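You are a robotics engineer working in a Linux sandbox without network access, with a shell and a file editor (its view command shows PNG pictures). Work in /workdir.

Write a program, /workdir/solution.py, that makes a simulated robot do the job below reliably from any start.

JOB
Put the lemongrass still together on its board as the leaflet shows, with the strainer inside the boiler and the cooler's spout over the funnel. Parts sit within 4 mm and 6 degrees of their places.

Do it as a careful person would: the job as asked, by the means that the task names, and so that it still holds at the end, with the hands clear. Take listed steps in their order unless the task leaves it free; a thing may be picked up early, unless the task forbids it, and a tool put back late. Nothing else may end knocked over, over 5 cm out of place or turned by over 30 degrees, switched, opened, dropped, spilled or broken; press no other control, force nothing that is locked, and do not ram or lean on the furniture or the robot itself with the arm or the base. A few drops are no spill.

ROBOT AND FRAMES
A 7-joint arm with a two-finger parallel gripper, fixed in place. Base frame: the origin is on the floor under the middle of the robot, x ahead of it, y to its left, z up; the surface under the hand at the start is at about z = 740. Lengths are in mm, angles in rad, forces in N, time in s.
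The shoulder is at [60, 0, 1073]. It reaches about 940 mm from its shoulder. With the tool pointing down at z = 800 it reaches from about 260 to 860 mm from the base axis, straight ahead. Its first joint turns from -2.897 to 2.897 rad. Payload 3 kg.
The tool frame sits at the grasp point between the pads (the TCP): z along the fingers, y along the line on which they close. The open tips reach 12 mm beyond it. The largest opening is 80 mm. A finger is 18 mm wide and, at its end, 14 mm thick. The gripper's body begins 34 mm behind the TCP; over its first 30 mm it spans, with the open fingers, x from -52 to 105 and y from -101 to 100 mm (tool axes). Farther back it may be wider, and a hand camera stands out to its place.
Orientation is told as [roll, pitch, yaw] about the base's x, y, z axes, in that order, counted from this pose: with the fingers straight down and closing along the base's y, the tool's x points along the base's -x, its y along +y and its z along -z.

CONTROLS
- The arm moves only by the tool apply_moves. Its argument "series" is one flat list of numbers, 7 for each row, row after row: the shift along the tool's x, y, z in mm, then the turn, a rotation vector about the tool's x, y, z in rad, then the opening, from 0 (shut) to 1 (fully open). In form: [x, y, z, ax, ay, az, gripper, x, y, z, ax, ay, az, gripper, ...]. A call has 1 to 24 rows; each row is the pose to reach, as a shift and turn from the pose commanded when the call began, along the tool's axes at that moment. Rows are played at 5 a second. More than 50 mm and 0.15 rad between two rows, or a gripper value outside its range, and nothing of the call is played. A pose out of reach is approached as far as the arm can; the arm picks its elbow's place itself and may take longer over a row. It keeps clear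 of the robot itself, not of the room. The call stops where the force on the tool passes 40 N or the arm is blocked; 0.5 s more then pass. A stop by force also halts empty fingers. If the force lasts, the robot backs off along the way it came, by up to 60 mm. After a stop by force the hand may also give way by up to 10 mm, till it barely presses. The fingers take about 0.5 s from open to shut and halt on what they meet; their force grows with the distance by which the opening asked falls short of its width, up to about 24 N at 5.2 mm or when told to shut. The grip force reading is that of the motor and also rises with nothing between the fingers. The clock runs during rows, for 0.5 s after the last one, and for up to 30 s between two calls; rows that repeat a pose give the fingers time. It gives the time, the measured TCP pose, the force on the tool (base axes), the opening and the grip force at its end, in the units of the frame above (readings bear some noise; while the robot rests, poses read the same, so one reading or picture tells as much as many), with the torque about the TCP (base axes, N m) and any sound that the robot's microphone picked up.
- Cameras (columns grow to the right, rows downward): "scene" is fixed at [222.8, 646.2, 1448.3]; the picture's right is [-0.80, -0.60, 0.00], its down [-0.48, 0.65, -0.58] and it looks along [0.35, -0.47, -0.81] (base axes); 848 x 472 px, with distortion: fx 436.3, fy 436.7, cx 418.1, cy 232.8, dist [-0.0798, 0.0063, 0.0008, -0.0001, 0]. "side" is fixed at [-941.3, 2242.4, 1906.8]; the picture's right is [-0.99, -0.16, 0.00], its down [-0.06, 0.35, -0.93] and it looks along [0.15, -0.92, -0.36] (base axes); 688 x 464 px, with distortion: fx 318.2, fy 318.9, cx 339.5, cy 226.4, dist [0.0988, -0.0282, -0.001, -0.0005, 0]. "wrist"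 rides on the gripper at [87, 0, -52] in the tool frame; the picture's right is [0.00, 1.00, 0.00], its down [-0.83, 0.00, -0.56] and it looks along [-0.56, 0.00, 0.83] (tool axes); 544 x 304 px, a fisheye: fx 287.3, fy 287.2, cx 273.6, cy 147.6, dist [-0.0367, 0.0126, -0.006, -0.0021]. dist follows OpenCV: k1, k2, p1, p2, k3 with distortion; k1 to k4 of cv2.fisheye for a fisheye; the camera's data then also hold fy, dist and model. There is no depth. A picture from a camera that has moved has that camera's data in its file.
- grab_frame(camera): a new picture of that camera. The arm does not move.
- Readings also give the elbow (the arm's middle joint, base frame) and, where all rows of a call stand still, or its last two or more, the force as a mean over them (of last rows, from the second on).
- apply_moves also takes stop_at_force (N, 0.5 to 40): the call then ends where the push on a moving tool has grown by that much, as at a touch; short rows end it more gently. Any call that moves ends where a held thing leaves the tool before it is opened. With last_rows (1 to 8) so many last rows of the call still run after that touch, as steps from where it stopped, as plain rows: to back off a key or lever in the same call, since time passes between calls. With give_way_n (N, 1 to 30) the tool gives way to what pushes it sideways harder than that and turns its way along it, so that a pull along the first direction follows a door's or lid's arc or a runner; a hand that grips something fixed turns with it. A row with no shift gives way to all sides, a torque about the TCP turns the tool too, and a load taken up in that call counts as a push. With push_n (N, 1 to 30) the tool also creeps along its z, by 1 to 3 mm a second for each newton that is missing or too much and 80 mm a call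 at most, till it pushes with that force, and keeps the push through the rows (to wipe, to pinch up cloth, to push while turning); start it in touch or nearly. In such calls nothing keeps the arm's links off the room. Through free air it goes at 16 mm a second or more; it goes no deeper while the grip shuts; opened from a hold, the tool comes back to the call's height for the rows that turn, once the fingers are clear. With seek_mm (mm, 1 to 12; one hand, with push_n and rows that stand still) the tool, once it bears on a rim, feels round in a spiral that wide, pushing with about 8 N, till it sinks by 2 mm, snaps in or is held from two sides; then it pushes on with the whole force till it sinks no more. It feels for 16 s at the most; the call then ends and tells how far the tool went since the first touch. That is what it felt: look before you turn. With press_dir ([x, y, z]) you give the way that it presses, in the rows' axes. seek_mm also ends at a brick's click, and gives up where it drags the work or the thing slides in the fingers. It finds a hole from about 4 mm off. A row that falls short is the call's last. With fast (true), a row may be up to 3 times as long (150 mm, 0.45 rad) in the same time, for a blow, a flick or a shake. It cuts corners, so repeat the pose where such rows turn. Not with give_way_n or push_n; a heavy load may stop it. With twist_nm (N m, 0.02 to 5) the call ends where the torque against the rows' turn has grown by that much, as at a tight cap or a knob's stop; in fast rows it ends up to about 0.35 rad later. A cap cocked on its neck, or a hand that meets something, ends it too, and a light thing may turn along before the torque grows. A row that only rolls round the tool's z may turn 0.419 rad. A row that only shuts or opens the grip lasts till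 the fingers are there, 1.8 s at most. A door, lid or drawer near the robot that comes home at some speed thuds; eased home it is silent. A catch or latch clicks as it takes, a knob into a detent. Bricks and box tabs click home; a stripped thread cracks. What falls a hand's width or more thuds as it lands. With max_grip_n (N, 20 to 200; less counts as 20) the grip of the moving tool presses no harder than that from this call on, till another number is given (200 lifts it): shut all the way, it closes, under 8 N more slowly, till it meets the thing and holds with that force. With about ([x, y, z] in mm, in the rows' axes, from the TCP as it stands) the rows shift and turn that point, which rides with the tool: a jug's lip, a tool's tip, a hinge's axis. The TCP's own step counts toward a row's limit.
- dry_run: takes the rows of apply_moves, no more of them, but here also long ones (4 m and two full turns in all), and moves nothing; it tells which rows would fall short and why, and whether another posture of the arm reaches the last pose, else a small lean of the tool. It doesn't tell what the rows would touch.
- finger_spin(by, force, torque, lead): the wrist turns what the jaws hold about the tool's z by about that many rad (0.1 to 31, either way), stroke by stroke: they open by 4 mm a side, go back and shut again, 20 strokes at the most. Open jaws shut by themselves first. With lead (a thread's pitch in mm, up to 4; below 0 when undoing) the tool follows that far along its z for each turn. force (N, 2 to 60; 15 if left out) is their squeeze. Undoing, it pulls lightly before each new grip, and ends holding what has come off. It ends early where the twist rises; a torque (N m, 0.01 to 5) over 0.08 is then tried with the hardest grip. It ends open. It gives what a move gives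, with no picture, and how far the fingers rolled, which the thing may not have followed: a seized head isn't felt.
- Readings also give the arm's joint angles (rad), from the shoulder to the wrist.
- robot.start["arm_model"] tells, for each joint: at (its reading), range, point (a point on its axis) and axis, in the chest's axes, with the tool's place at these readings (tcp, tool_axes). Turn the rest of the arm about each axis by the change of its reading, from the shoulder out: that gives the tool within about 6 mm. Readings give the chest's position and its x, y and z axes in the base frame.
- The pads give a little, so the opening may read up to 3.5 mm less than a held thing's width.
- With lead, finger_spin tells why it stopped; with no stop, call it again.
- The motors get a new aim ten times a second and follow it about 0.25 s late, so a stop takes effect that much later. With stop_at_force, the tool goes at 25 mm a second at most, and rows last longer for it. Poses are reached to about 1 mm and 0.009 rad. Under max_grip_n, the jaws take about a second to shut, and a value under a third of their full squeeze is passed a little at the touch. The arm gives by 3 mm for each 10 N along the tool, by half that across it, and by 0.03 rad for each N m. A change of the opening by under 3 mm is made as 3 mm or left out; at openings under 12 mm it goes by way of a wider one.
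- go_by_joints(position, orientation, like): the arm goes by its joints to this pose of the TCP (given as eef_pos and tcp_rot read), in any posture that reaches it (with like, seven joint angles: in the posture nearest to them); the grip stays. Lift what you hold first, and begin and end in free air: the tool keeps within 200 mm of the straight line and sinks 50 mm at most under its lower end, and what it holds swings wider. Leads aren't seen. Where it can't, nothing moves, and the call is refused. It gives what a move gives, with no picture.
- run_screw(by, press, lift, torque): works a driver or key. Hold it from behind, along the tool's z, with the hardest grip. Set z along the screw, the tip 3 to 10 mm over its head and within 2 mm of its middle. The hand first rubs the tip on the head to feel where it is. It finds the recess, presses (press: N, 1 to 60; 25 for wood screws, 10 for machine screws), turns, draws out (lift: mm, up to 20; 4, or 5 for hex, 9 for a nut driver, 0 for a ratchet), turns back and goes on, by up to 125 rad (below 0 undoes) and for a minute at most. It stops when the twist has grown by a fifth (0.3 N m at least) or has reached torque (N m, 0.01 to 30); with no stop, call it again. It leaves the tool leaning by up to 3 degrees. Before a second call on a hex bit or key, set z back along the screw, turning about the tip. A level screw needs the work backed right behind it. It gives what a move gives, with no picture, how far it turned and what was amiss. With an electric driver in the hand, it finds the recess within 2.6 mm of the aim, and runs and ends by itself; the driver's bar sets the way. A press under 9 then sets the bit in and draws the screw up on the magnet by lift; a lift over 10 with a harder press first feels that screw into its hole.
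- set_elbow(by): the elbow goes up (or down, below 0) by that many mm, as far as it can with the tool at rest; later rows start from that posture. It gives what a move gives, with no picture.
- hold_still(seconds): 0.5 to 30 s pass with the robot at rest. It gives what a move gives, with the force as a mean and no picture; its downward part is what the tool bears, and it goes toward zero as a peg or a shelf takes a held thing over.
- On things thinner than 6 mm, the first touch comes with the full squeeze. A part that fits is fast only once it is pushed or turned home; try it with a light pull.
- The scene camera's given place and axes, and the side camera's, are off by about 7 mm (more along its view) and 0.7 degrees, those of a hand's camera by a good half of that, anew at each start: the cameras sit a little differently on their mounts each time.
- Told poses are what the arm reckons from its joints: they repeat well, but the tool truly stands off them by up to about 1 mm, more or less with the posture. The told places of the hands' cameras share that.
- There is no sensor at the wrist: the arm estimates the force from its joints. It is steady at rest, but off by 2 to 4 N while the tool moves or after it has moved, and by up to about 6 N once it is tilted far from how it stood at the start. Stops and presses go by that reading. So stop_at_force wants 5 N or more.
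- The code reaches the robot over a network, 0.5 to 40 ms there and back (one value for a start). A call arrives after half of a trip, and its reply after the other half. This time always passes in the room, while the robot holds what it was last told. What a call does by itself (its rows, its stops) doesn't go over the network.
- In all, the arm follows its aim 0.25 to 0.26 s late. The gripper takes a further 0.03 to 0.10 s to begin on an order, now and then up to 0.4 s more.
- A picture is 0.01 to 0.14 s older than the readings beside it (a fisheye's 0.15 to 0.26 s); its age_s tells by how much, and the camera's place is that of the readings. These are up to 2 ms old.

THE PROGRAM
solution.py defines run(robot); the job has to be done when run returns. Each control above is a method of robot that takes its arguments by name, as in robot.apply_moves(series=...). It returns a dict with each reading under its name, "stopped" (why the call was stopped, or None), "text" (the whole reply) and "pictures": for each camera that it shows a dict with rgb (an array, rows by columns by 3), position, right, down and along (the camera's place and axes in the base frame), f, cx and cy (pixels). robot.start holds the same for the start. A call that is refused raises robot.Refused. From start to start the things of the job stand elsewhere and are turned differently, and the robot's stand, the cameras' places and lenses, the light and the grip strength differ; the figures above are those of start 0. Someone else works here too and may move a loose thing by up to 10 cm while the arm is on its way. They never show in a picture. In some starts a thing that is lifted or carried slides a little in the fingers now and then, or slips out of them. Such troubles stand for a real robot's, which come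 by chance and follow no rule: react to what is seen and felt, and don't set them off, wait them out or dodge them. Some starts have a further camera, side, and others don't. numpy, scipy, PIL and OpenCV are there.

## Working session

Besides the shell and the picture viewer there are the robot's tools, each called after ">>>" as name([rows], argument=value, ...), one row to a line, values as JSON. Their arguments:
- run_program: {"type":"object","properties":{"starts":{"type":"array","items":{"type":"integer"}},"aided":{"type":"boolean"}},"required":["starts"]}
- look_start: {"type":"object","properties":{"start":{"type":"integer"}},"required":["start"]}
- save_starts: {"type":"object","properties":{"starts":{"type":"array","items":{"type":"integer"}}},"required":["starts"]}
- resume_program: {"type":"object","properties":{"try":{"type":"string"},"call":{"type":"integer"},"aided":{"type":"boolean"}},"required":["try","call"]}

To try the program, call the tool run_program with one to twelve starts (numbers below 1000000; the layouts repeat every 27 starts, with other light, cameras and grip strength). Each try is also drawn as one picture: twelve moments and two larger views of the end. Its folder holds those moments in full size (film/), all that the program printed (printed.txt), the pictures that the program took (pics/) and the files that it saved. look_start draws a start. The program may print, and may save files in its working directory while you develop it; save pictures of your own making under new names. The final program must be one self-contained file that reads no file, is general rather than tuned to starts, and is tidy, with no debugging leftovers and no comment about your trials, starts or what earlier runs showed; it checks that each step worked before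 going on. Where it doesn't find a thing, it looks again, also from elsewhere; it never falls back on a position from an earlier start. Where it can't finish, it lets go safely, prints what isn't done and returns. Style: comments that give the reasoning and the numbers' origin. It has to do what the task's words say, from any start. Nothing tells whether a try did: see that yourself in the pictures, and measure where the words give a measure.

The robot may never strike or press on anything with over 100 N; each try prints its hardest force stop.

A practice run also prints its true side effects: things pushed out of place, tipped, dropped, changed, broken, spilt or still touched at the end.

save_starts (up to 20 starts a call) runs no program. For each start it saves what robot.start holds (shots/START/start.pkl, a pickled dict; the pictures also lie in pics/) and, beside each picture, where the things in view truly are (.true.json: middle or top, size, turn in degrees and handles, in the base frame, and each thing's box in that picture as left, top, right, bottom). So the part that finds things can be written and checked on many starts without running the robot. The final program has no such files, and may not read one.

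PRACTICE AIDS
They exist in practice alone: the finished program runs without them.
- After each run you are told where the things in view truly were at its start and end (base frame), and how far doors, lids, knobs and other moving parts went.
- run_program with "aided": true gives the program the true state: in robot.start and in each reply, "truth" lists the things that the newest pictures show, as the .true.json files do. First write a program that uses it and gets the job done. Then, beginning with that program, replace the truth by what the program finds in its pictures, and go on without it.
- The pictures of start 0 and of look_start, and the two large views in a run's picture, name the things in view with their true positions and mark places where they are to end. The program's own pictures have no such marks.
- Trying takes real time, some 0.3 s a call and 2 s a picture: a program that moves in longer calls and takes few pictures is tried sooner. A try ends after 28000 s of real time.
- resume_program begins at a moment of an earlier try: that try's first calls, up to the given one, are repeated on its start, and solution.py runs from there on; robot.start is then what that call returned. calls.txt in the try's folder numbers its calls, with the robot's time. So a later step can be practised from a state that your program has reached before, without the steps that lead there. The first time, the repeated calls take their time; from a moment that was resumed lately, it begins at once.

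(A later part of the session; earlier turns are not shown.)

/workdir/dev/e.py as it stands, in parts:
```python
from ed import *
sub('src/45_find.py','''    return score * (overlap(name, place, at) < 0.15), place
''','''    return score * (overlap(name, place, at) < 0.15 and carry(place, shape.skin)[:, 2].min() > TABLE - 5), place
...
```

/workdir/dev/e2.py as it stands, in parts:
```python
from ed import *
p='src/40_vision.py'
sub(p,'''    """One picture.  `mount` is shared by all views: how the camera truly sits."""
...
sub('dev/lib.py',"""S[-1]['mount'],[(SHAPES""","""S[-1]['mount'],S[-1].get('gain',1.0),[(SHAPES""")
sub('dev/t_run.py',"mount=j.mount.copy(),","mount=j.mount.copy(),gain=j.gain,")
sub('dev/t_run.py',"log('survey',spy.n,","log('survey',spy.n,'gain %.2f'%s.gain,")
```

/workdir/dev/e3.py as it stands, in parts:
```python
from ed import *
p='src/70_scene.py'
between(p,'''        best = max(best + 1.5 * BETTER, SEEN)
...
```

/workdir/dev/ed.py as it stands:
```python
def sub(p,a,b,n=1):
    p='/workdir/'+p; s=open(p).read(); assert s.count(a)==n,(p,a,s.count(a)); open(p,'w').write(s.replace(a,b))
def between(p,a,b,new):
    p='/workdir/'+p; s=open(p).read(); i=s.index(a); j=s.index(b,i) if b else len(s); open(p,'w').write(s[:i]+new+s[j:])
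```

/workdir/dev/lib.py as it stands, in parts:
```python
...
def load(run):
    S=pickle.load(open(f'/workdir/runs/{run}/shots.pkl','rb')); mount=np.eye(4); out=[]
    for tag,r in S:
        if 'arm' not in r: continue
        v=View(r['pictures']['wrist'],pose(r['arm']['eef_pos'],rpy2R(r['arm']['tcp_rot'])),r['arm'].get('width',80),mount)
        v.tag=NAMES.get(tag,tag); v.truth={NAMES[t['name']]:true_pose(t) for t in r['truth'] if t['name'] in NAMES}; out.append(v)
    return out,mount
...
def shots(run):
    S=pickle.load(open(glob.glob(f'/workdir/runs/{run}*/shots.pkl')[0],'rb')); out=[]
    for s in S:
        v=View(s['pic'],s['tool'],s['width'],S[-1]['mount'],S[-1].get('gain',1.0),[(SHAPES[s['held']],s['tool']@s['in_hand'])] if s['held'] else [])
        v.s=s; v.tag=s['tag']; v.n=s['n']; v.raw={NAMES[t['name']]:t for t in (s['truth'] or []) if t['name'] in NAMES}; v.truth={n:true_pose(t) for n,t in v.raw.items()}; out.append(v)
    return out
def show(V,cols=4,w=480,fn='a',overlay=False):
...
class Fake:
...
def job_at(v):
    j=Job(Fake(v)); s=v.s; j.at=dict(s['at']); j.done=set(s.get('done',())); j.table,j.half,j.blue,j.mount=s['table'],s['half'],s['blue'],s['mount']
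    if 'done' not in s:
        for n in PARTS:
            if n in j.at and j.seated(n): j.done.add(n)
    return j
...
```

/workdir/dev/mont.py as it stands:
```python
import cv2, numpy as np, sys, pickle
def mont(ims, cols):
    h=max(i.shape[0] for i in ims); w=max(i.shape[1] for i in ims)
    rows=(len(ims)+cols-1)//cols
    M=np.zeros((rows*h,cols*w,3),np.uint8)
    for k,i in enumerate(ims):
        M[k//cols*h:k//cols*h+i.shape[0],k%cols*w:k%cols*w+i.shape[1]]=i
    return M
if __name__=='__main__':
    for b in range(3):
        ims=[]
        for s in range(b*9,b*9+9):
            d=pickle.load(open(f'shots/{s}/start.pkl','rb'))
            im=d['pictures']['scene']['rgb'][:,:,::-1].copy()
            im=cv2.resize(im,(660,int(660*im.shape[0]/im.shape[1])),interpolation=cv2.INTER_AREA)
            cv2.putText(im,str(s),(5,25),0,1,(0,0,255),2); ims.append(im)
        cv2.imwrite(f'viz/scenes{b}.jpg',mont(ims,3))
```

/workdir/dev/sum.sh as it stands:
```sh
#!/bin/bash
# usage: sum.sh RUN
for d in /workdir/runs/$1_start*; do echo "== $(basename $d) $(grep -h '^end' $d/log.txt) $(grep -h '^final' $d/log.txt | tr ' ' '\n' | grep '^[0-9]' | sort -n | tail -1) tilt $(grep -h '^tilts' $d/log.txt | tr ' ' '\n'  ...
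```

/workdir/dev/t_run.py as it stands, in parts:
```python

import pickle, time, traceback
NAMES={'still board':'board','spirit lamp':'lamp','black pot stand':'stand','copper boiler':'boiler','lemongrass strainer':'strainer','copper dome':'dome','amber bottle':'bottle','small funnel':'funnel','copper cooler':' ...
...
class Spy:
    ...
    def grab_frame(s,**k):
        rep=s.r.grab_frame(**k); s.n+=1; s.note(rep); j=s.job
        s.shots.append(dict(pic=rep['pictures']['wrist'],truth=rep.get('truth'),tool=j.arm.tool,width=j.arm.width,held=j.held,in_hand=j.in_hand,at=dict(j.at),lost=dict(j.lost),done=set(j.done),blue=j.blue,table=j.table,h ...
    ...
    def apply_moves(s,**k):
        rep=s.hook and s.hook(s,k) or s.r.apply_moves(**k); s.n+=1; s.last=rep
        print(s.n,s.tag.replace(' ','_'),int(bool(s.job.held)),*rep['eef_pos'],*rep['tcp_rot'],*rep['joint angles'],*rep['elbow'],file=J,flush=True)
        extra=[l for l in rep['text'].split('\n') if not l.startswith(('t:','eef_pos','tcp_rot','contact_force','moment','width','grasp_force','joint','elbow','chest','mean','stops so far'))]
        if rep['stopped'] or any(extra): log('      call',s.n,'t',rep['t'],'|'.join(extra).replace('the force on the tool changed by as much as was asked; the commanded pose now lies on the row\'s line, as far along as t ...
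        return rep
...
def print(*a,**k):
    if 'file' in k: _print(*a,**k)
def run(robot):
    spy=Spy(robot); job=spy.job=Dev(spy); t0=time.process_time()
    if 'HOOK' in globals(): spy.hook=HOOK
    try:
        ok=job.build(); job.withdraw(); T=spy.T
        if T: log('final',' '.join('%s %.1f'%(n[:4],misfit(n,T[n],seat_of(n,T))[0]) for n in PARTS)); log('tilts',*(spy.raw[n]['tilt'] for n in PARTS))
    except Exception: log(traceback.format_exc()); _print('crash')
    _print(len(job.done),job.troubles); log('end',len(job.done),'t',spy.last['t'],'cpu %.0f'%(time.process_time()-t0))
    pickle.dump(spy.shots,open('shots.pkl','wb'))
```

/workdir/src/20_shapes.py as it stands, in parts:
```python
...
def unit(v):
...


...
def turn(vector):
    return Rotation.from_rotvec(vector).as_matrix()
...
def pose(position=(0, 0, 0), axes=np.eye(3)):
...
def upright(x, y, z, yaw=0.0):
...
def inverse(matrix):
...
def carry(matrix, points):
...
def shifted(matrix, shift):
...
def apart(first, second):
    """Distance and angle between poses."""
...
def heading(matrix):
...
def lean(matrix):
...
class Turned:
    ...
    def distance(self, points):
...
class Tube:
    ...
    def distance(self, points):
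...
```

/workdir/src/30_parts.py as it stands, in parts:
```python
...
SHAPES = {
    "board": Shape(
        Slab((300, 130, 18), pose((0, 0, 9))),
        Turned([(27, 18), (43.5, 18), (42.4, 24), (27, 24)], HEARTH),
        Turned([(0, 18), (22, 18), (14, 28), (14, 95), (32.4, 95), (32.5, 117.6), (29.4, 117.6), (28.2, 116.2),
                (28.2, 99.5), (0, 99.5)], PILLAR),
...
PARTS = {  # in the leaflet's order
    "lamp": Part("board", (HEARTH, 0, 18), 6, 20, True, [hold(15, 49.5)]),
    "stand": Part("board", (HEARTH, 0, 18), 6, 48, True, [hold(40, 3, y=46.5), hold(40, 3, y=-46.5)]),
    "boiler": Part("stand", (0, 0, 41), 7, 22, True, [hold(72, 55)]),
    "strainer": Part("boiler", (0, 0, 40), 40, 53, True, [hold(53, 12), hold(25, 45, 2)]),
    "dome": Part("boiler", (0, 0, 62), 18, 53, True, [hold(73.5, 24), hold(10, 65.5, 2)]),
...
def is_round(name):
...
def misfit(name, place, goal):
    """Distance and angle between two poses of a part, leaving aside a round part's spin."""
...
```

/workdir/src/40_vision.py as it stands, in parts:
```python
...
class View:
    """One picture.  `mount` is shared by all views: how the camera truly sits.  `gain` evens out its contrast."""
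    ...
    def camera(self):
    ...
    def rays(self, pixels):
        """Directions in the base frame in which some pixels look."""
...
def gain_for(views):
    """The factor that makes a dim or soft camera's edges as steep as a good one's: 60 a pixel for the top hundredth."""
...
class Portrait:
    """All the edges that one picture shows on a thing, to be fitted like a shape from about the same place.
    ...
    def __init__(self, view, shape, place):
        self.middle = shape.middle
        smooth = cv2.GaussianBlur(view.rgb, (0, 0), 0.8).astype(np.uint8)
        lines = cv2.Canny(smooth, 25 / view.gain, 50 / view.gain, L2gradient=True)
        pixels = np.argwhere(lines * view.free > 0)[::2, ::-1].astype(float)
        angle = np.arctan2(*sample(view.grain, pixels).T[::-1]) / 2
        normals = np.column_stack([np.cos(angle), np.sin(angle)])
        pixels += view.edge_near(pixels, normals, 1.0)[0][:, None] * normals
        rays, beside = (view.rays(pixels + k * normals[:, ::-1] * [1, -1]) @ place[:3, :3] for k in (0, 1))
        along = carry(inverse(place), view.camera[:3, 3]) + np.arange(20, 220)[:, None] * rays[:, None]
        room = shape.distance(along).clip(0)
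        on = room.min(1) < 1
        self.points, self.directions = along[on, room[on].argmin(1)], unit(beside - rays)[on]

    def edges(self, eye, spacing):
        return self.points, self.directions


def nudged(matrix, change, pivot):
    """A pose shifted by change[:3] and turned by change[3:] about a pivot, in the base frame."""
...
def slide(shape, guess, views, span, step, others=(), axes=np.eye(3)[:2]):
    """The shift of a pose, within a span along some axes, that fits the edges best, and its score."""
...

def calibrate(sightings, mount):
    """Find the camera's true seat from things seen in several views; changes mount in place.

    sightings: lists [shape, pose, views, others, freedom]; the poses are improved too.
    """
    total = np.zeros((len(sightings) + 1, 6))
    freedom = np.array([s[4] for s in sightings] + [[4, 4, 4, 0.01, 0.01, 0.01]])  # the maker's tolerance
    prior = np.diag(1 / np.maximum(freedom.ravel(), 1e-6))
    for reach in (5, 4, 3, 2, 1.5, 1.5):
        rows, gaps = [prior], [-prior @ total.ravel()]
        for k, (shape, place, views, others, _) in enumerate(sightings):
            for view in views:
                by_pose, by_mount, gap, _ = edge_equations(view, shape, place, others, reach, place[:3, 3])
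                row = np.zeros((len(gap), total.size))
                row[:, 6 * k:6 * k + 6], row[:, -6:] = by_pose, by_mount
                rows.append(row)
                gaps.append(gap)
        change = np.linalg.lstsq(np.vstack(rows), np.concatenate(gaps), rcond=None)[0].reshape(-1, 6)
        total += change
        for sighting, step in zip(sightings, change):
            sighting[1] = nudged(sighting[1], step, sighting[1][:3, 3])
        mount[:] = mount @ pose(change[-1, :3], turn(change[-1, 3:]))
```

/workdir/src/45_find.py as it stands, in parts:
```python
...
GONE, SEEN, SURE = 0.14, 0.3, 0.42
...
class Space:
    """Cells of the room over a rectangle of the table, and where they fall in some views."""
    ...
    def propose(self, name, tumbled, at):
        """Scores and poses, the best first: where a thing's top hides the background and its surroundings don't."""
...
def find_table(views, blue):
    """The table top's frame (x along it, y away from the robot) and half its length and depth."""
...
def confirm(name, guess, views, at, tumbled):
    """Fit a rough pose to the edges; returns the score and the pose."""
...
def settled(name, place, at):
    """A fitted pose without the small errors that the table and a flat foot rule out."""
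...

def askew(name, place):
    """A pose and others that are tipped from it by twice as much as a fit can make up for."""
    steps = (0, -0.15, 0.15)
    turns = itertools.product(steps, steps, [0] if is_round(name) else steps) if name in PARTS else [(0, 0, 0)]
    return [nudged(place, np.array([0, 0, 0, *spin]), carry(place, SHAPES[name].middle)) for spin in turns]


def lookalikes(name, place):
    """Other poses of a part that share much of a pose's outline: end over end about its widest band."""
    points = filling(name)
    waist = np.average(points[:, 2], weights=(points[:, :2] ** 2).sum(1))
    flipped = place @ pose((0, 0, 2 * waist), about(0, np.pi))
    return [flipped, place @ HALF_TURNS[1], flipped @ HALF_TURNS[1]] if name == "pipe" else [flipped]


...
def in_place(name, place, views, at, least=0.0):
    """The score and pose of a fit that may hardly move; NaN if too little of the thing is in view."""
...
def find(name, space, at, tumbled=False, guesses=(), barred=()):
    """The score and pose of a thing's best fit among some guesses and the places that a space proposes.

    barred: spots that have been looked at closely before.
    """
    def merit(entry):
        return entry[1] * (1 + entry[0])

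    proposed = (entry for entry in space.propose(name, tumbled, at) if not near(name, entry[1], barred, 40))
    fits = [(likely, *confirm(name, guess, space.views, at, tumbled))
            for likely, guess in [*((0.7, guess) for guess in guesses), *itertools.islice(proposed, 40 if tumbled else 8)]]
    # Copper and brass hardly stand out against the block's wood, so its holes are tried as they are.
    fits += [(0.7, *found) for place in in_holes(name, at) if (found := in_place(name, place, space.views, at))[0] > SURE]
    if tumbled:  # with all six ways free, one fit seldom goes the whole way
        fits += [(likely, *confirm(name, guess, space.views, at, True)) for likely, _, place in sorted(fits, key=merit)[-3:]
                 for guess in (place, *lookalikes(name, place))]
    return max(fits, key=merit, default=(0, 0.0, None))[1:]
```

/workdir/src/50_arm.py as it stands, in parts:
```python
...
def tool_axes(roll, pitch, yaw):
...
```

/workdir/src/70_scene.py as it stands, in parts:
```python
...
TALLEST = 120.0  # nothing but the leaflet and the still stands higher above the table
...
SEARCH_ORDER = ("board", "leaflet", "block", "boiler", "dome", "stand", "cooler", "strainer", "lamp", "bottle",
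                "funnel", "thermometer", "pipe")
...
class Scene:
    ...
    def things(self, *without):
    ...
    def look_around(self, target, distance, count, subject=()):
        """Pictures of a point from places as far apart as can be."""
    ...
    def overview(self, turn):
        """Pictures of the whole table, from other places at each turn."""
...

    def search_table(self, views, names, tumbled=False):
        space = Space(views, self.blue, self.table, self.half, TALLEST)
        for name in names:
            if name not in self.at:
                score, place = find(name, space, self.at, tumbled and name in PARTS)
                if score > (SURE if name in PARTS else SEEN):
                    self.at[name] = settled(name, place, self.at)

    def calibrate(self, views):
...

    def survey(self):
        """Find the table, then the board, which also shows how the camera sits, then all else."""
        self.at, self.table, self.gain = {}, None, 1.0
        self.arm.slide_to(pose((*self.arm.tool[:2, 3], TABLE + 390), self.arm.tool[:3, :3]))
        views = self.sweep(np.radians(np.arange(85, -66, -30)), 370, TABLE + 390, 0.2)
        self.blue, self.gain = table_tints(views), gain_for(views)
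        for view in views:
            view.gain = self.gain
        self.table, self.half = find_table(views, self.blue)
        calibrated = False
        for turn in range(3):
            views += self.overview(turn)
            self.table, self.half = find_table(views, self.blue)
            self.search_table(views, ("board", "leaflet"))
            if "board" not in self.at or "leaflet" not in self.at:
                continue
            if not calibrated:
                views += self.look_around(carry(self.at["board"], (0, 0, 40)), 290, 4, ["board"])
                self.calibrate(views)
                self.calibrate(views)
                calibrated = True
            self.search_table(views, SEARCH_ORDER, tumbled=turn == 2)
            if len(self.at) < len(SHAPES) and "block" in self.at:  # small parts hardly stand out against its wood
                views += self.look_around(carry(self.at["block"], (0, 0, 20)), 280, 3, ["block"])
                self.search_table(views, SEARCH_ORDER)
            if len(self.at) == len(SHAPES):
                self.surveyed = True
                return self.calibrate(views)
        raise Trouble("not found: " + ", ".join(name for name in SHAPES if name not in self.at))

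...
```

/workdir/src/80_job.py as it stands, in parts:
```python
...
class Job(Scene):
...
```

```bash
cd /workdir; dev/sum.sh 029 110 5
```

```text
== 029_start41   tilt  gain 1.80
== 029_start43 end 10 t 787.7 cpu 90 1.6 tilt tilts gain 1.00
TROUBLE 175  4: the held thing left the tool; the  (753.2 -17.9 820.8)
   seek 211 bottle 0.58 mid (794.0 -9.0 760.0) true (794.0 -9.0 759.0) tilt 89/90
== 029_start49 end 10 t 636.7 cpu 68 1.4 tilt tilts gain 1.04
== 029_start50 end 10 t 539.1 cpu 59 1.8 tilt tilts gain 1.23
== 029_start51 end 10 t 839.9 cpu 105 2.0 tilt tilts gain 1.18
TROUBLE 130  4: the held thing left the tool; the  (481.7 711.0 842.3)
   seek 171 dome 0.71 err (0.1 -0.1 0.0) tilt 0/0
TROUBLE 327  5: the held thing left the tool; the  (718.8 261.4 828.1)
   seek 367 thermometer 0.72 err (1.4 -0.3 0.0) tilt 0/0
== 029_start52 end 10 t 733.7 cpu 110 1.7 tilt tilts gain 1.03
   lose 271 thermometer mid (522.5 260.7 991.1) true (523.0 261.0 991.0) tilt 0/10
TROUBLE 271 the thermometer did not stay where it was put (522.8 264.5 1079.2)
   lose 293 pipe err (-1.6 1.1 0.1) yaw -0.2 tilt 0/0
   seek 304 thermometer 0.68 mid (523.7 261.8 992.3) true (523.0 261.0 991.0) tilt 11/10
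   seek 315 pipe 0.59 err (1.3 2.3 0.2) yaw -0.8 tilt 4/0
== 029_start53 end 10 t 1204.9 cpu 166 1.5 tilt tilts gain 1.16
TROUBLE 104 not found: bottle, thermometer (797.4 133.1 940.0)
   lose 454 thermometer mid (501.3 282.1 991.1) true (503.0 281.0 991.0) tilt 0/10
TROUBLE 454 the thermometer did not stay where it was put (514.3 268.6 1077.0)
   seek 493 thermometer 0.67 mid (503.4 280.1 992.5) true (503.0 281.0 991.0) tilt 11/10
== 029_start54 end 10 t 596.7 cpu 81 2.0 tilt tilts gain 1.14
== 029_start55 end 10 t 728.3 cpu 86 1.5 tilt tilts gain 1.10
TROUBLE 98  6: the held thing left the tool; the  (410.8 351.1 821.6)
   seek 138 stand 0.81 err (-0.1 -0.6 0.0) tilt 0/0
== 029_start56 end 10 t 911.0 cpu 100 1.4 tilt tilts gain 1.21
TROUBLE 92  4: the held thing left the tool; the  (300.0 571.4 802.9)
   seek 136 stand 0.56 err (0.3 0.0 0.0) tilt 0/0
TROUBLE 252  5: the held thing left the tool; the  (651.0 94.8 792.2)
   seek 289 funnel 0.61 mid (623.8 79.5 753.0) true (624.0 80.0 752.0) tilt 62/61
```

```bash
cd /workdir; ls runs/029_start41; cat runs/029_start41/printed.txt | tail -5; tail -4 runs/029_start41/calls.txt | cut -c1-300; tail -8 runs/029_start41/log.txt | cut -c1-200; tail -2 runs/029_start41/joints.txt; free -m; dmesg 2>/dev/null | tail -3
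```

```text
calls.txt
film
film.png
joints.txt
log.txt
pics
printed.txt
solution.py
254 506.4 s apply_moves
255 508.0 s apply_moves
256 510.4 s apply_moves
257 510.4 s grab_frame
      call 232 t 460.0 stopped in row 8: force F [0.7, 0.8, -0.7] w 54.0
   lower 0.6
   locate 236 cooler True 0.69 moved (-0.5 0.9 0.0) err (-0.5 0.7 -0.1) yaw -0.3 tilt 0/0
   rel (40.4 -1.0 100.0) yaw 0
   study 247 pipe 0.68 err (0.5 0.2 0.0) yaw 0.0 tilt 0/0
pipe call 247 t 490.0 cost 4.5 lean 25 pitch 25 width 11
   locate 251 pipe True 0.78 moved (-0.1 0.0 -0.0) err (0.5 0.3 -0.0) yaw -0.1 tilt 0/0
   locate 253 pipe True 0.76 moved (0.1 0.1 -0.0) err (0.5 0.4 -0.0) yaw -0.1 tilt 0/0
255 pipe 0 700.2 359.9 779.6 0.276 0.338 -0.382 0.501 1.009 -0.101 1.281 0.641 0.979 0.476 336.9 142.0 1172.2
256 pipe 0 700.4 359.8 779.5 0.284 0.337 -0.379 0.497 1.005 -0.098 1.288 0.644 0.97 0.468 337.2 141.2 1173.0
               total        used        free      shared  buff/cache   available
Mem:            3984         365        3407          13         447        3619
Swap:              0           0           0
```

```bash
cd /workdir/dev; ls ../runs/029_start41/pics | tail -2; cat > t_mem.py <<'EOF'
from lib import *
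import json, tracemalloc, time
from PIL import Image
f=sorted(glob.glob('/workdir/runs/029_start41/pics/*wrist*.png'))[-1]; d=json.load(open(f[:-4]+'.json')); d['rgb']=np.array(Image.open(f).convert('RGB'))
v=View(d,pose((700.4,359.8,779.5),tool_axes(0.284,0.337,-0.379)),11,pose((3.1,3.9,-3.9)),1.8)
tracemalloc.start(); t=time.time(); P=Portrait(v,SHAPES['pipe'],upright(700,360,740,np.radians(153))); print(f[-20:],len(P.points),P.points.mean(0),tracemalloc.get_traced_memory()[1]/1e6,time.time()-t)
EOF
python3 t_mem.py
python3 - <<'EOF'
from ed import *
between('src/40_vision.py','''        along = carry(inverse(place), view.camera[:3, 3]) + np.arange(20, 220)''','''    def edges(self, eye, spacing):
        return self.points''','''        eye = carry(inverse(place), view.camera[:3, 3])
        least, depths = np.ones(len(rays)), np.zeros(len(rays))
        for depth in range(20, 220):  # where each ray first enters the shape, or passes it within 1 mm
            room = shape.distance(eye + depth * rays).clip(0)
            depths[room < least], least = depth, np.minimum(least, room)
        on = depths > 0
        self.points, self.directions = eye + depths[on, None] * rays[on], unit(beside - rays)[on]

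''')
sub('dev/t_run.py',"'cpu %.0f'%(time.process_time()-t0))\n    pickle","'cpu %.0f'%(time.process_time()-t0),'MB',resource.getrusage(0).ru_maxrss//1000)\n    pickle")
sub('dev/t_run.py',"import pickle, time, traceback","import pickle, time, traceback, resource")
sub('dev/sum.sh',"| tr ' ' '\\n' | sort -n | tail -1) $(grep -ho","| tr ' ' '\\n' | grep '^[0-9]' | sort -n | tail -1) $(grep -ho")
EOF
python3 t_mem.py; cd ..; grep -h "^tilts" runs/029*/log.txt; head -12 runs/029_start53/log.txt | cut -c1-200
```

```text
295_wrist.json
295_wrist.png
1/pics/295_wrist.png 540 [35.87596004  0.25455156 37.55188596] 465.5056 0.7601068019866943
1/pics/295_wrist.png 540 [35.87596004  0.25455156 37.55188596] 10.640976 0.3878939151763916
tilts 0 0 0 0 0 0 0 0 0 0
tilts 0 0 0 0 0 0 0 0 0 0
tilts 0 0 0 0 0 0 0 0 0 0
tilts 0 0 0 0 0 0 0 0 0 0
tilts 0 0 0 0 0 0 0 0 0 0
tilts 0 0 0 0 0 0 0 0 0 0
tilts 0 0 0 0 0 0 0 0 0 0
tilts 0 0 0 0 0 0 0 0 0 0
tilts 0 0 0 0 0 0 0 0 0 0
      unwind 13 (0.0 -0.6 -0.6 2.4 -0.3 1.2 0.3) (-0.4 -0.5 -0.2 2.4 -0.1 1.2 0.1) None
      unwind 27 (1.0 0.2 0.7 1.7 -0.2 1.3 0.1) (1.6 0.2 0.1 1.7 -0.0 1.2 0.0) None
      unwind 48 (0.8 0.2 -0.6 1.7 0.1 1.3 -0.1) (0.3 0.2 -0.1 1.7 0.0 1.3 -0.0) None
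      unwind 68 (0.6 -0.6 0.5 2.4 0.3 1.2 -0.3) (1.2 -0.5 0.1 2.4 0.0 1.2 -0.0) None
      unwind 93 (1.0 0.2 0.6 1.7 -0.1 1.3 0.1) (1.6 0.2 0.1 1.7 -0.0 1.3 0.0) None
      unwind 99 (0.7 0.2 -0.6 1.7 0.1 1.3 -0.1) (0.2 0.2 -0.1 1.7 0.0 1.3 -0.0) None
TROUBLE 104 not found: bottle, thermometer (797.4 133.1 940.0)
      unwind 110 (0.6 -0.7 0.7 2.4 0.4 1.3 -0.4) (1.4 -0.5 0.1 2.4 0.1 1.2 -0.0) None
      unwind 118 (0.5 -0.6 -0.5 2.4 -0.3 1.2 0.3) (-0.0 -0.5 -0.0 2.4 -0.0 1.2 0.0) None
      unwind 134 (1.0 0.2 0.6 1.7 -0.1 1.3 0.1) (1.6 0.2 0.0 1.7 -0.0 1.2 0.0) None
      unwind 156 (0.8 0.2 -0.6 1.7 0.2 1.3 -0.1) (0.3 0.2 -0.1 1.7 0.0 1.3 -0.0) None
      unwind 176 (0.6 -0.6 0.5 2.4 0.3 1.2 -0.3) (1.2 -0.5 0.1 2.4 0.0 1.2 -0.0) None
```

```bash
cd /workdir/dev; cat > t_s53.py <<'EOF'
from lib import *
V=shots('029_start53'); S=[v for v in V if v.tag=='survey']; T={}
for v in S: T.update(v.truth)
prev=None
for v in S:
    at=v.s['at']; key=tuple(at)
    if key!=prev:
        print(v.n,'tab',None if v.s['table'] is None else (v.s['table'][:2,3].round(),v.s['half'].round()),' '.join('%s:%.0f/%.0f'%(n[:4],apart(at[n],T[n])[0],np.degrees(lean(at[n]))) for n in at)); prev=key
W=[v for v in S if v.n<=104]; at=dict(W[-1].s['at']); j=job_at(W[-1])
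for n in('bottle','thermometer'):
    for k in (15,len(W)):
        sp=Space(W[:k],j.blue,j.table,j.half,TALLEST); P=list(itertools.islice(sp.propose(n,False,at),8))
        print(n,k,[(round(float(s),2),int(apart(p,T[n])[0])) for s,p in P],'true confirm %.2f'%confirm(n,T[n],W[:k],at,False)[0])
show(W[6:15],cols=3,w=500,overlay=False)
EOF
python3 t_s53.py
```

```text
3 tab None 
30 tab (array([546., 396.]), array([601., 352.])) boar:10/0 leaf:23/0
46 tab (array([546., 396.]), array([601., 352.])) boar:5/0 leaf:23/0 bloc:5/0 boil:5/0 dome:5/0 stan:5/0 cool:5/0 stra:7/0 lamp:5/0 funn:5/0 pipe:6/0
108 tab None 
137 tab (array([540., 392.]), array([599., 348.])) boar:5/0 leaf:16/0
153 tab (array([540., 392.]), array([599., 348.])) boar:0/0 leaf:16/0 bloc:1/0 boil:1/0 dome:0/0 stan:1/0 cool:1/0 stra:1/0 lamp:1/0 bott:0/0 funn:1/0 pipe:1/0
bottle 15 [(0.76, 1), (0.65, 72), (0.43, 520), (0.4, 424), (0.4, 446), (0.4, 435), (0.39, 406), (0.35, 418)] true confirm 0.68
bottle 35 [(0.76, 1), (0.59, 72), (0.44, 507), (0.43, 433), (0.36, 444), (0.35, 597), (0.35, 411), (0.34, 291)] true confirm 0.65
thermometer 15 [(0.82, 1), (0.82, 72), (0.49, 476), (0.43, 521), (0.4, 561), (0.39, 670), (0.39, 192), (0.37, 205)] true confirm 0.38
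thermometer 35 [(0.84, 1), (0.83, 72), (0.52, 478), (0.44, 560), (0.43, 374), (0.42, 516), (0.41, 663), (0.4, 334)] true confirm 0.34
```

```bash
cd /workdir/dev; cat > t_cal.py <<'EOF'
from lib import *
import time
def trial(name,verbose=False):
    V=shots(name); S=[v for v in V if v.tag=='survey']; final=V[-1].s['mount'].copy()
    k=next(i for i,v in enumerate(S) if 'board' in v.s['at']); v0=S[k]; m=np.eye(4); g=gain_for([View(v.s['pic'],v.tool,80,m) for v in S[:6]])
    W=[View(v.s['pic'],v.tool,v.s['width'],m,g) for v in S[:k+4]]; j=job_at(v0); j.mount=m; j.done=set(); out=[]
    for it in range(int(sys.argv[2])):
        j.calibrate(W); d=inverse(final)@m; out.append('%.1f/%.2f/%.2f'%(np.linalg.norm(d[:3,3]),np.degrees(apart(final,m)[1]),in_place('board',j.at['board'],W,{})[0]))
    print(name,final[:3,3].round(1),np.degrees(Rotation.from_matrix(final[:3,:3]).as_rotvec()).round(1),*out,flush=True)
for r in sorted(glob.glob(f'/workdir/runs/{sys.argv[1]}/shots.pkl')): trial(r.split('/')[-2])
EOF
time (python3 t_cal.py '029_start5[0-3]' 5 > c0.txt &  python3 t_cal.py '028_start4[0356]' 5 > c1.txt; wait); cat c0.txt c1.txt
```

```text
029_start50 [0.9 0.5 0.3] [-0.4 -0.6 -0.1] 0.9/0.12/0.70 0.6/0.09/0.73 0.6/0.08/0.73 0.7/0.08/0.73 0.8/0.08/0.73
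029_start51 [ 1.3 -1.2  5.2] [ 0.2 -0.1 -0.2] 0.5/0.09/0.62 0.5/0.06/0.63 0.7/0.06/0.64 1.0/0.07/0.65 1.3/0.07/0.66
029_start52 [ 0.4 -2.   4.8] [-0.8  0.  -0.2] 1.2/0.08/0.73 0.9/0.10/0.74 1.0/0.10/0.74 1.2/0.10/0.75 1.3/0.10/0.75
029_start53 [ 4.5 -5.5 -1.6] [0.3 0.2 0.3] 8.1/0.33/0.14 5.8/0.30/0.21 2.0/0.11/0.40 1.0/0.16/0.68 1.1/0.17/0.68
028_start40 [-3.   2.4  7.3] [ 0.4 -0.  -0.2] 1.5/0.17/0.65 0.3/0.05/0.70 0.4/0.05/0.70 0.4/0.05/0.70 0.4/0.05/0.70
028_start43 [ 2.1 -1.2  8.4] [-0.5  0.3  0. ] 2.1/0.14/0.42 0.8/0.09/0.73 0.9/0.10/0.72 1.0/0.10/0.72 1.1/0.10/0.72
028_start45 [ 0.8 -3.7 -5.8] [-0.4 -0.4  0. ] 0.6/0.08/0.67 0.5/0.05/0.68 0.6/0.05/0.68 0.7/0.04/0.69 0.8/0.04/0.69
028_start46 [-2.3 -0.  -6.4] [0.1 0.3 0.5] 0.5/0.07/0.71 0.5/0.08/0.75 0.6/0.08/0.76 0.6/0.08/0.75 0.7/0.08/0.75
real	0m32.107s
user	1m1.893s
sys	0m1.637s
```

```bash
cd /workdir/dev; python3 - <<'EOF'
from ed import *
p='src/40_vision.py'
sub(p,'''def calibrate(sightings, mount):''','''def calibrate_roughly(shape, place, views):
    """Bring a thing's outline within a fit's reach in views from all round; changes their mount in place.

    In each picture the outline is off by the thing's shift on the table less the camera's across its view.
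    """
    rows, shifts = [], []
    for view in views:
        across = view.camera[:3, :2].T
        rows.append(np.hstack([across[:, :2], -np.eye(2)]))
        shifts.append(across @ (slide(shape, place, [view], 28, 1, axes=across)[0] - place)[:3, 3])
    change = np.linalg.lstsq(np.vstack([*rows, 0.1 * np.eye(4)]), np.concatenate([*shifts, np.zeros(4)]), rcond=None)[0]
    views[0].mount[:] = views[0].mount @ pose((*change[2:], 0))
    return shifted(place, (*change[:2], 0))


def calibrate(sightings, mount):''')
EOF
cat > t_cal2.py <<'EOF'
from lib import *
rng=np.random.default_rng(1)
def trial(name):
    V=shots(name); S=[v for v in V if v.tag=='survey']; final=V[-1].s['mount'].copy()
    k=next(i for i,v in enumerate(S) if 'board' in v.s['at']); v0=S[k]; m=np.eye(4); g=gain_for([View(v.s['pic'],v.tool,80,m) for v in S[:6]])
    W=[View(v.s['pic'],v.tool,v.s['width'],m,g) for v in S[:k+4]]
    for rep in range(2):
        a=rng.uniform(0,7); m0=final@pose((10*np.cos(a),10*np.sin(a),rng.choice([-9,9])),turn(unit(rng.normal(size=3))*np.radians(1.0))); out=[]
        for mode in (0,1):
            m[:]=m0; j=job_at(v0); j.mount=m; j.done=set()
            sc,j.at['board']=confirm('board',j.at['board'],W[:k],{},False)
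            if mode: j.at['board']=calibrate_roughly(SHAPES['board'],j.at['board'],W[k:])
            out.append('| %.2f'%sc)
            for it in range(3):
                j.calibrate(W); d=inverse(final)@m; out.append('%.1f/%.2f'%(np.linalg.norm(d[:3,3]),in_place('board',j.at['board'],W,{})[0]))
        print(name[9:],*out,flush=True)
for r in sorted(glob.glob(f'/workdir/runs/{sys.argv[1]}/shots.pkl')): trial(r.split('/')[-2])
EOF
time (python3 t_cal2.py '029_start5[0-4]' > c0.txt &  python3 t_cal2.py '028_start4[01356]' > c1.txt; wait); cat c0.txt c1.txt
```

```text
50 | 0.36 9.7/0.18 6.9/0.27 4.0/0.34 | 0.36 0.6/0.70 0.6/0.73 0.6/0.73
50 | 0.39 10.0/0.28 4.7/0.32 0.9/0.68 | 0.39 3.1/0.58 0.5/0.73 0.6/0.73
51 | 0.44 4.5/0.37 0.7/0.58 0.6/0.63 | 0.44 1.5/0.59 0.4/0.63 0.6/0.64
51 | 0.38 7.3/0.25 1.7/0.49 0.3/0.62 | 0.38 0.7/0.61 0.4/0.63 0.6/0.64
52 | 0.37 11.0/0.15 10.5/0.16 7.3/0.24 | 0.37 0.4/0.72 0.9/0.74 1.0/0.74
52 | 0.41 11.6/0.11 9.8/0.13 6.9/0.25 | 0.41 2.2/0.69 0.9/0.74 1.1/0.75
53 | 0.37 9.8/0.16 7.8/0.19 3.4/0.31 | 0.37 1.0/0.67 1.0/0.68 1.0/0.68
53 | 0.19 11.5/0.11 10.8/0.11 10.2/0.11 | 0.19 1.4/0.68 1.0/0.68 1.1/0.68
54 | 0.29 12.0/0.13 10.1/0.14 6.6/0.15 | 0.29 1.1/0.63 0.5/0.71 0.7/0.71
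54 | 0.44 12.2/0.10 11.7/0.12 10.5/0.12 | 0.44 4.7/0.57 0.8/0.72 0.8/0.72
40 | 0.35 10.3/0.10 8.8/0.13 7.8/0.14 | 0.35 0.8/0.67 0.3/0.70 0.3/0.70
40 | 0.42 11.0/0.13 6.5/0.17 3.7/0.28 | 0.42 2.7/0.57 0.4/0.70 0.3/0.70
41 | 0.41 5.5/0.28 0.6/0.65 0.4/0.69 | 0.41 1.2/0.63 0.3/0.69 0.4/0.69
41 | 0.35 7.8/0.23 0.7/0.63 0.3/0.69 | 0.35 1.5/0.62 0.3/0.68 0.4/0.68
43 | 0.35 10.0/0.14 7.9/0.19 5.9/0.28 | 0.35 1.0/0.69 0.8/0.72 0.9/0.72
43 | 0.46 9.6/0.17 6.4/0.23 3.1/0.38 | 0.46 1.8/0.68 0.9/0.72 1.0/0.72
45 | 0.45 10.6/0.18 7.7/0.21 4.6/0.31 | 0.45 2.0/0.61 0.4/0.68 0.5/0.68
45 | 0.30 12.7/0.17 10.9/0.17 10.0/0.17 | 0.30 1.2/0.67 0.6/0.68 0.7/0.69
46 | 0.32 11.5/0.18 8.0/0.27 5.0/0.34 | 0.32 0.8/0.69 0.4/0.75 0.6/0.76
46 | 0.37 10.8/0.23 8.2/0.26 5.6/0.28 | 0.37 3.8/0.55 0.7/0.72 0.6/0.76
real	1m45.385s
user	3m24.668s
sys	0m3.827s
```

```bash
cd /workdir/dev; cat > t_leaf.py <<'EOF'
from lib import *
for r in sorted(glob.glob(f'/workdir/runs/{sys.argv[1]}/shots.pkl')):
    name=r.split('/')[-2]; V=shots(name); S=[v for v in V if v.tag=='survey']; T={}
    for v in S: T.update(v.truth)
    v=next(v for v in V if v.tag!='survey'); at=v.s['at']; S=S[-15:]
    if 'leaflet' not in T: continue
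    def e(p): d=inverse(T['leaflet'])@p; return '(%.0f %.0f %.1f)'%(*d[:2,3],np.degrees(heading(d)))
    oth={n:at[n] for n in at if n!='leaflet'}
    m=np.eye(4); W=[View(v.s['pic'],v.tool,v.s['width'],m,v.gain) for v in S[:11]]; s0=confirm('leaflet',at['leaflet'],W,{},False)[0]
    sc,p=confirm('leaflet',at['leaflet'],S,oth,False); st,pt=confirm('leaflet',T['leaflet'],S,oth,False)
    print(name[9:],'%.2f'%s0,e(at['leaflet']),'refit %.2f'%sc,e(p),'from truth %.2f'%st,e(pt),flush=True)
EOF
(python3 t_leaf.py '029_start*' > c0.txt &  python3 t_leaf.py '028_start*' > c1.txt; wait); cat c0.txt c1.txt
```

```text
43 0.59 (-0 1 0.1) refit 0.84 (-0 2 -0.1) from truth 0.84 (-0 2 -0.1)
49 0.67 (-3 -2 -0.4) refit 0.85 (0 4 -0.2) from truth 0.84 (0 4 -0.2)
50 0.42 (-2 -2 0.0) refit 0.75 (0 4 0.1) from truth 0.71 (0 3 0.1)
51 0.50 (1 -8 5.5) refit 0.48 (-0 -0 3.9) from truth 0.62 (2 6 0.4)
52 0.57 (-0 -1 0.5) refit 0.94 (0 3 0.4) from truth 0.94 (0 3 0.4)
53 0.36 (8 13 -2.7) refit 0.35 (2 10 -2.1) from truth 0.69 (1 3 0.3)
54 0.45 (-6 -0 2.4) refit 0.90 (0 3 -0.3) from truth 0.88 (0 3 -0.3)
55 0.71 (-3 4 -0.1) refit 0.91 (1 3 -0.3) from truth 0.91 (1 3 -0.3)
56 0.89 (2 1 -0.1) refit 0.90 (1 3 -0.3) from truth 0.90 (1 3 -0.3)
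40 0.43 (-3 5 0.2) refit 0.88 (-1 3 -0.1) from truth 0.88 (-1 3 -0.0)
41 0.31 (6 2 -0.3) refit 0.84 (0 3 -0.1) from truth 0.84 (0 3 -0.2)
42 0.58 (-1 -1 0.4) refit 0.93 (-0 1 0.3) from truth 0.93 (-0 1 0.3)
43 0.59 (-0 0 0.4) refit 0.77 (-1 3 0.2) from truth 0.78 (-1 3 0.2)
44 0.84 (2 2 0.0) refit 0.81 (1 4 0.0) from truth 0.79 (1 4 -0.0)
45 0.35 (0 8 3.2) refit 0.31 (-1 11 2.7) from truth 0.78 (1 2 -0.1)
46 0.47 (-1 2 -0.1) refit 0.82 (1 2 -0.3) from truth 0.81 (1 2 -0.3)
47 0.48 (2 9 -1.9) refit 0.84 (-1 2 0.4) from truth 0.74 (-1 2 0.3)
48 0.54 (-7 -1 -0.0) refit 0.77 (-0 2 -0.5) from truth 0.77 (-0 2 -0.5)
```

```bash
cd /workdir/dev; cat > e4.py <<'EOF'
from ed import *
p='src/45_find.py'
between(p,'def askew(','def lookalikes','''def askew(name, place):
    """A pose and others that are tipped from it by twice as much as a fit can make up for."""
    steps = (0, -0.15, 0.15)
    turns = itertools.product(steps, steps, [0] if is_round(name) else steps)
    if name not in PARTS:  # these stand flat, and are so long that a small turn carries their ends far
        turns = [(0, 0, 0.05 * k) for k in range(-2, 3)]
    return [nudged(place, np.array([0, 0, 0, *spin]), carry(place, SHAPES[name].middle)) for spin in turns]


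''')
sub(p,'''                 for guess in (place, *lookalikes(name, place))]
''','''                 for guess in (place, *lookalikes(name, place))]
    elif name not in PARTS:
        fits += [(likely, *confirm(name, guess, space.views, at, False)) for likely, _, place in sorted(fits, key=merit)[-1:]
                 for guess in askew(name, place)]
''')
p='src/70_scene.py'
between(p,'    def search_table(','    def calibrate(','''    def search_table(self, views, names, least=SURE, tumbled=False):
        space = Space(views, self.blue, self.table, self.half, TALLEST)
        for name in names:
            if name not in self.at:
                score, place = find(name, space, self.at, tumbled and name in PARTS)
                if score > (least if name in PARTS else min(least, SEEN)):
                    self.at[name] = settled(name, place, self.at)

''')
between(p,'''        calibrated = False
        for turn in range(3):''','''            if len(self.at) == len(SHAPES):''','''        for turn in range(3):
            views += self.overview(turn)
            self.table, self.half = find_table(views, self.blue)
            if "board" not in self.at:
                views += self.find_camera(views)
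            self.search_table(views, SEARCH_ORDER, tumbled=turn == 2)
            if len(self.at) < len(SHAPES) and {"block", "leaflet"} <= set(self.at):
                # Small parts hardly stand out against the block's wood.
                views += self.look_around(carry(self.at["block"], (0, 0, 20)), 280, 3, ["block"])
                self.search_table(views, SEARCH_ORDER)
''')
sub(p,'''    def survey(self):
        """Find the table, then the board, which also shows how the camera sits, then all else."""
''','''    def find_camera(self, views):
        """Learn how the camera sits from pictures all round the board, which are returned.

        Till then even a true outline fits poorly, so what is found here is only used for this.
        """
        self.at, self.mount[:], close = {}, np.eye(4), []
        self.search_table(views, ("board", "leaflet"), GONE)
        if len(self.at) == 2:
            close = self.look_around(carry(self.at["board"], (0, 0, 40)), 290, 4, ["board"])
            self.at["board"] = calibrate_roughly(SHAPES["board"], self.at["board"], close)
            self.calibrate(views + close)
            self.calibrate(views + close)
        self.at = {}
        return close

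    def survey(self):
        """Find the table, then how the camera sits, then all things."""
''')
EOF
python3 e4.py; cat > t_surv.py <<'EOF'
"""Replay the survey offline on recorded pictures, also with a displaced camera."""
from lib import *
import time
rng=np.random.default_rng(int(sys.argv[2]))
for r in sorted(glob.glob(f'/workdir/runs/{sys.argv[1]}/shots.pkl')):
    name=r.split('/')[-2]; V=shots(name); S=[v for v in V if v.tag=='survey']; T={}; final=V[-1].s['mount'].copy()
    for v in S: T.update(v.truth)
    a=rng.uniform(0,7); off=pose((9*np.cos(a),9*np.sin(a),rng.choice([-9,9])),turn(unit(rng.normal(size=3))*np.radians(1.0)))
    j=Job(Fake(S[0])); W=[]; t=time.time()
    for v in S:
        w=View(v.s['pic'],v.tool,80,j.mount); w.told=w.told@final@inverse(off); W.append(w)
    it=iter(W)
    def take(k):
        out=[next(it) for _ in range(k)]
        for w in out: w.gain=j.gain
        return out
    j.arm.slide_to=lambda *a:None; j.sweep=lambda b,*a:take(len(b)); j.look_around=lambda t,d,c,s=():take(c)
    try: j.survey(); ok='ok'
    except StopIteration: ok='more: '+' '.join(set(SHAPES)-set(j.at))
    print(name[9:],ok,'mount %.1f'%apart(j.mount,off)[0],' '.join('%s %.1f/%.1f'%(n[:4],misfit(n,j.at[n],T[n])[0],np.degrees(misfit(n,j.at[n],T[n])[1])) for n in j.at if n in T and (misfit(n,j.at[n],T[n])[0]>2.5 or n=='leaflet')),'%.0fs'%(time.time()-t),flush=True)
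EOF
(python3 t_surv.py '029_start*' 1 > c0.txt &  python3 t_surv.py '028_start*' 2 > c1.txt; wait); cat c0.txt c1.txt
```

```text
43 ok mount 0.0 leaf 3.3/0.1 52s
49 ok mount 0.0 leaf 4.6/0.4 47s
50 ok mount 0.0 leaf 5.0/0.1 39s
51 ok mount 0.1 leaf 7.2/0.4 41s
52 ok mount 0.1 leaf 4.2/0.3 40s
53 ok mount 0.4 leaf 2.4/0.4 63s
54 ok mount 0.0 leaf 3.5/0.3 36s
55 ok mount 0.0 leaf 3.0/0.2 32s
56 ok mount 0.0 leaf 2.9/0.3 31s
40 ok mount 0.0 leaf 2.8/0.1 48s
41 ok mount 0.1 leaf 3.2/0.2 39s
42 ok mount 0.1 leaf 1.8/0.3 38s
43 ok mount 0.0 leaf 3.5/0.2 46s
44 ok mount 0.0 leaf 4.1/0.0 40s
45 ok mount 0.0 leaf 2.9/0.1 38s
46 ok mount 0.0 leaf 3.2/0.3 42s
47 ok mount 0.0 leaf 3.3/0.3 43s
48 ok mount 0.0 leaf 2.8/0.5 39s
```

```bash
cd /workdir; for d in runs/02[689]_*; do awk -v r=$(basename $d) '/^[a-z]+ call [0-9]+ t .* cost/{n=$1; l=$9; p=$11; h=""; s=""} n=="thermometer" && /^   hand/{h=$0; sub(/.*err/,"",h); sub(/ w .*/,"",h)} n=="thermometer" && /^   locate.*pipe/{s=$0; sub(/.*err/,"",s); sub(/ yaw.*/,"",s)} n=="thermometer" && /stopped in row/{f=$0; sub(/.* F /,"",f); sub(/ w.*/,"",f)} n=="thermometer" && /^   lower/{lo=$2} n=="thermometer" && lo!="" && /^   locate.*thermometer/{t=$NF; print substr(r,10),"l"l,"p"p,h,"pipe"s,"lo",lo,f,"->",t; lo=""}' $d/log.txt; done | cut -c1-120
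```

```text
18 l0 p0  (-0.3 -0.8 0.5) tilt 0/0 pipe (-0.8 -1.7 0.1) lo 0.4 [0.0, 0.0, 2.3] -> 0/9
18 l2 p10  (-1.0 0.1 1.1) tilt 0/1 pipe (-1.9 -2.2 0.1) lo -0.2 [0.8, 2.0, 0.6] -> 0/0
20 l0 p0  (-0.2 0.6 0.5) tilt 0/0 pipe (-1.4 -0.8 0.2) lo -0.2 [0.9, 0.1, 0.7] -> 0/0
25 l0 p0  (-0.7 0.9 0.6) tilt 0/0 pipe (-0.7 1.9 -0.2) lo 0.1 [0.1, 0.4, 2.5] -> 0/0
9 l0 p0  (0.2 1.2 0.7) tilt 1/0 pipe (0.3 -0.9 0.0) lo -0.1 [-2.0, 1.1, 2.9] -> 0/0
40 l20 p20  (-1.9 3.4 1.6) tilt 0/2 pipe (-1.7 0.9 0.2) lo -0.0 [1.0, -1.2, 1.7] -> 0/9
40 l9 p0  (-0.5 1.6 2.0) tilt 0/0 pipe (-1.1 0.5 0.2) lo 1.3 [0.1, -0.4, 2.8] -> 0/0
42 l0 p0  (0.7 -0.4 0.5) tilt 0/0 pipe (-0.8 -0.0 0.2) lo -0.5 [0.7, 0.1, 0.6] -> 0/0
43 l13 p60  (1.2 -1.0 2.3) tilt 0/1 pipe lo 1.8 [0.4, -2.5, 1.5] -> 0/1
43 l10 p80    hand 760  0.66 slid (-1.4 0.1 -0.3) (-0.1 -2.6 -0.1) mid (316.0 472.9 783.4) true (313.0 476.0 781.0) tilt
44 l10 p10  (-0.6 -0.0 0.4) tilt 0/0 pipe (-0.3 -1.0 0.1) lo 0.2 [-1.3, -0.8, 0.7] -> 0/0
45 l0 p0  (2.2 0.6 -0.1) tilt 0/0 pipe (1.7 -1.4 0.3) lo -0.3 [-0.4, -0.4, 0.8] -> 0/0
46 l10 p10  (-0.1 -1.7 1.2) tilt 0/0 pipe lo 1.0 [-1.8, -0.4, -0.8] -> 0/0
46 l0 p0  (-0.1 0.4 0.3) tilt 0/0 pipe (-0.3 -0.6 0.1) lo -0.2 [0.9, -0.1, 0.0] -> 0/0
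47 l0 p0  (0.2 0.3 0.6) tilt 1/1 pipe (-1.1 0.7 -0.1) lo 0.1 [1.5, -0.1, 1.2] -> 0/10
47 l0 p10  (-1.3 0.5 1.9) tilt 0/0 pipe (-0.3 0.7 -0.1) lo 1.1 [1.2, -0.3, 0.4] -> 0/0
48 l20 p20  (-0.3 0.6 0.3) tilt 0/0 pipe (0.2 1.0 -0.3) lo 0.1 [2.5, -0.7, 0.4] -> 0/0
43 l0 p0  (-0.5 -0.0 1.0) tilt 0/1 pipe (-1.4 0.1 0.1) lo 0.4 [1.6, 1.1, 0.9] -> 0/0
49 l0 p0  (-0.2 -1.2 0.7) tilt 0/1 pipe (-0.2 -0.6 0.1) lo -0.1 [-2.8, 0.1, 0.4] -> 0/0
50 l0 p0  (0.9 -0.1 1.0) tilt 0/1 pipe (-1.3 0.9 0.1) lo -0.2 [1.9, 0.8, 0.1] -> 0/0
51 l30 p30  (1.2 -1.1 0.4) tilt 1/0 pipe (1.2 -0.8 0.7) lo -1.0 [1.4, -1.3, 1.7] -> 0/0
52 l0 p0  (0.2 0.1 0.9) tilt 0/1 pipe (-1.0 1.1 0.1) lo 0.1 [1.3, 0.0, -0.1] -> 0/10
52 l10 p0  (0.8 -0.1 2.3) tilt 0/2 pipe (1.8 2.3 0.2) lo 1.1 [-0.7, -0.3, 1.1] -> 0/0
53 l10 p10  (-0.8 1.2 0.9) tilt 0/1 pipe (-0.1 0.3 0.1) lo -0.3 [-0.9, -1.1, 0.4] -> 0/10
53 l11 p0  (0.2 -0.2 2.3) tilt 0/2 pipe (0.0 -0.7 0.1) lo 1.2 [-0.8, -0.7, 0.1] -> 0/0
54 l30 p30  (0.1 -0.1 0.7) tilt 0/0 pipe (0.1 -0.0 -0.2) lo 0.2 [1.6, -0.1, 3.3] -> 0/0
55 l20 p20  (1.2 -1.3 1.3) tilt 1/1 pipe (1.0 0.1 -0.2) lo 0.7 [2.1, 1.0, 2.6] -> 0/0
56 l20 p20  (2.3 0.4 0.5) tilt 0/0 pipe (-0.7 0.6 0.2) lo 0.4 [3.5, -0.9, 3.0] -> 0/0
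```

```bash
cd /workdir; for r in 029_start52 029_start53 028_start47 028_start40 026_start18; do echo $r $(grep -B4 -m1 "lose .* thermometer .*tilt 0/\(9\|10\)" runs/$r/log.txt | grep "  call" | tail -1 | cut -c1-90); done; sed -n 266,272p runs/029_start52/calls.txt
cat > solution.py <<'EOF'
import numpy as np
def run(robot):
    w=36
    for o in ([w-4,w-1,w-1,w+2,w+2,w+2,w+5,w+8,w+13,w+18,w+18],):
        r=robot.apply_moves(series=[x for k in o for x in (0,0,0,0,0,0,k/80)])
    robot.apply_moves(series=[0,0,-10,0,0,0,54/80,0,0,-20,0,0,0,54/80,0,0,-50,0,0,0,54/80,0,0,-80,0,0,0,54/80])
    r=robot.grab_frame(camera='wrist'); print([t['tilt'] for t in r['truth'] if t['name']=='thermometer'])
EOF
```

```text
029_start52 call 267 t 484.1 stopped in row 10: force F [1.3, 0.0, -0.1] w 35.6
029_start53 call 450 t 991.1 stopped in row 9: force F [-0.9, -1.1, 0.4] w 35.3
028_start47 call 285 t 555.7 stopped in row 11: force F [1.5, -0.1, 1.2] w 35.9
028_start40 call 282 t 531.8 stopped in row 8: force F [1.0, -1.2, 1.7] w 35.4
026_start18 call 301 t 586.5 stopped in row 10: force F [0.0, 0.0, 2.3] w 35.9
266 481.6 s apply_moves
267 484.1 s apply_moves
268 485.4 s apply_moves
269 486.6 s apply_moves
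270 488.1 s apply_moves
271 488.2 s grab_frame
272 492.6 s apply_moves
```

>>> resume_program(try="029_start52", call=267, aided=true)

```text
start 52: the program ran to its end; ended at 488 s after 3 calls; force stops 0; side effects: none; picture: runs/030_start52/film.png
truly, at the start (base frame, mm): still board middle [570.0, 220.0, 799.0], turned -41.0 degrees; spirit lamp middle [456.0, 128.0, 758.0], turned -64.0 degrees; black pot stand middle [238.0, 476.0, 764.0], turned -32.0 degrees; copper boiler middle [378.0, 378.0, 780.0], turned 60.0 degrees; lemongrass strainer middle [390.0, 643.0, 771.0], turned -7.0 degrees; copper dome middle [488.0, 558.0, 781.0], turned -23.0 degrees; amber bottle middle [544.0, 37.0, 769.0], turned -37.0 degrees; small funnel middle [721.0, 323.0, 758.0], turned -21.0 degrees; copper cooler middle [813.0, -133.0, 791.0], turned 0.0 degrees; copper pipe middle [892.0, 107.0, 773.0], turned -14.0 degrees; thermometer middle [627.0, -49.0, 756.0], turned -166.0 degrees
truly, at the end (base frame, mm): still board middle [570.0, 220.0, 799.0], turned -41.0 degrees; spirit lamp middle [507.0, 277.0, 776.0], turned -75.0 degrees; black pot stand middle [507.0, 277.0, 782.0], turned -27.0 degrees; copper boiler middle [507.0, 278.0, 839.0], turned 64.0 degrees; lemongrass strainer middle [507.0, 278.0, 870.0], turned -2.0 degrees; copper dome middle [507.0, 278.0, 902.0], turned -19.0 degrees; amber bottle middle [655.0, 148.0, 787.0], turned -28.0 degrees; small funnel middle [656.0, 148.0, 819.0], turned 72.0 degrees; copper cooler middle [618.0, 179.0, 891.0], turned -42.0 degrees; copper pipe middle [554.0, 236.0, 958.0], turned -41.0 degrees; thermometer middle [524.0, 262.0, 991.0], turned -164.0 degrees; leaflet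 middle [873.0, 394.0, 873.0], turned -46.0 degrees
[10]
```

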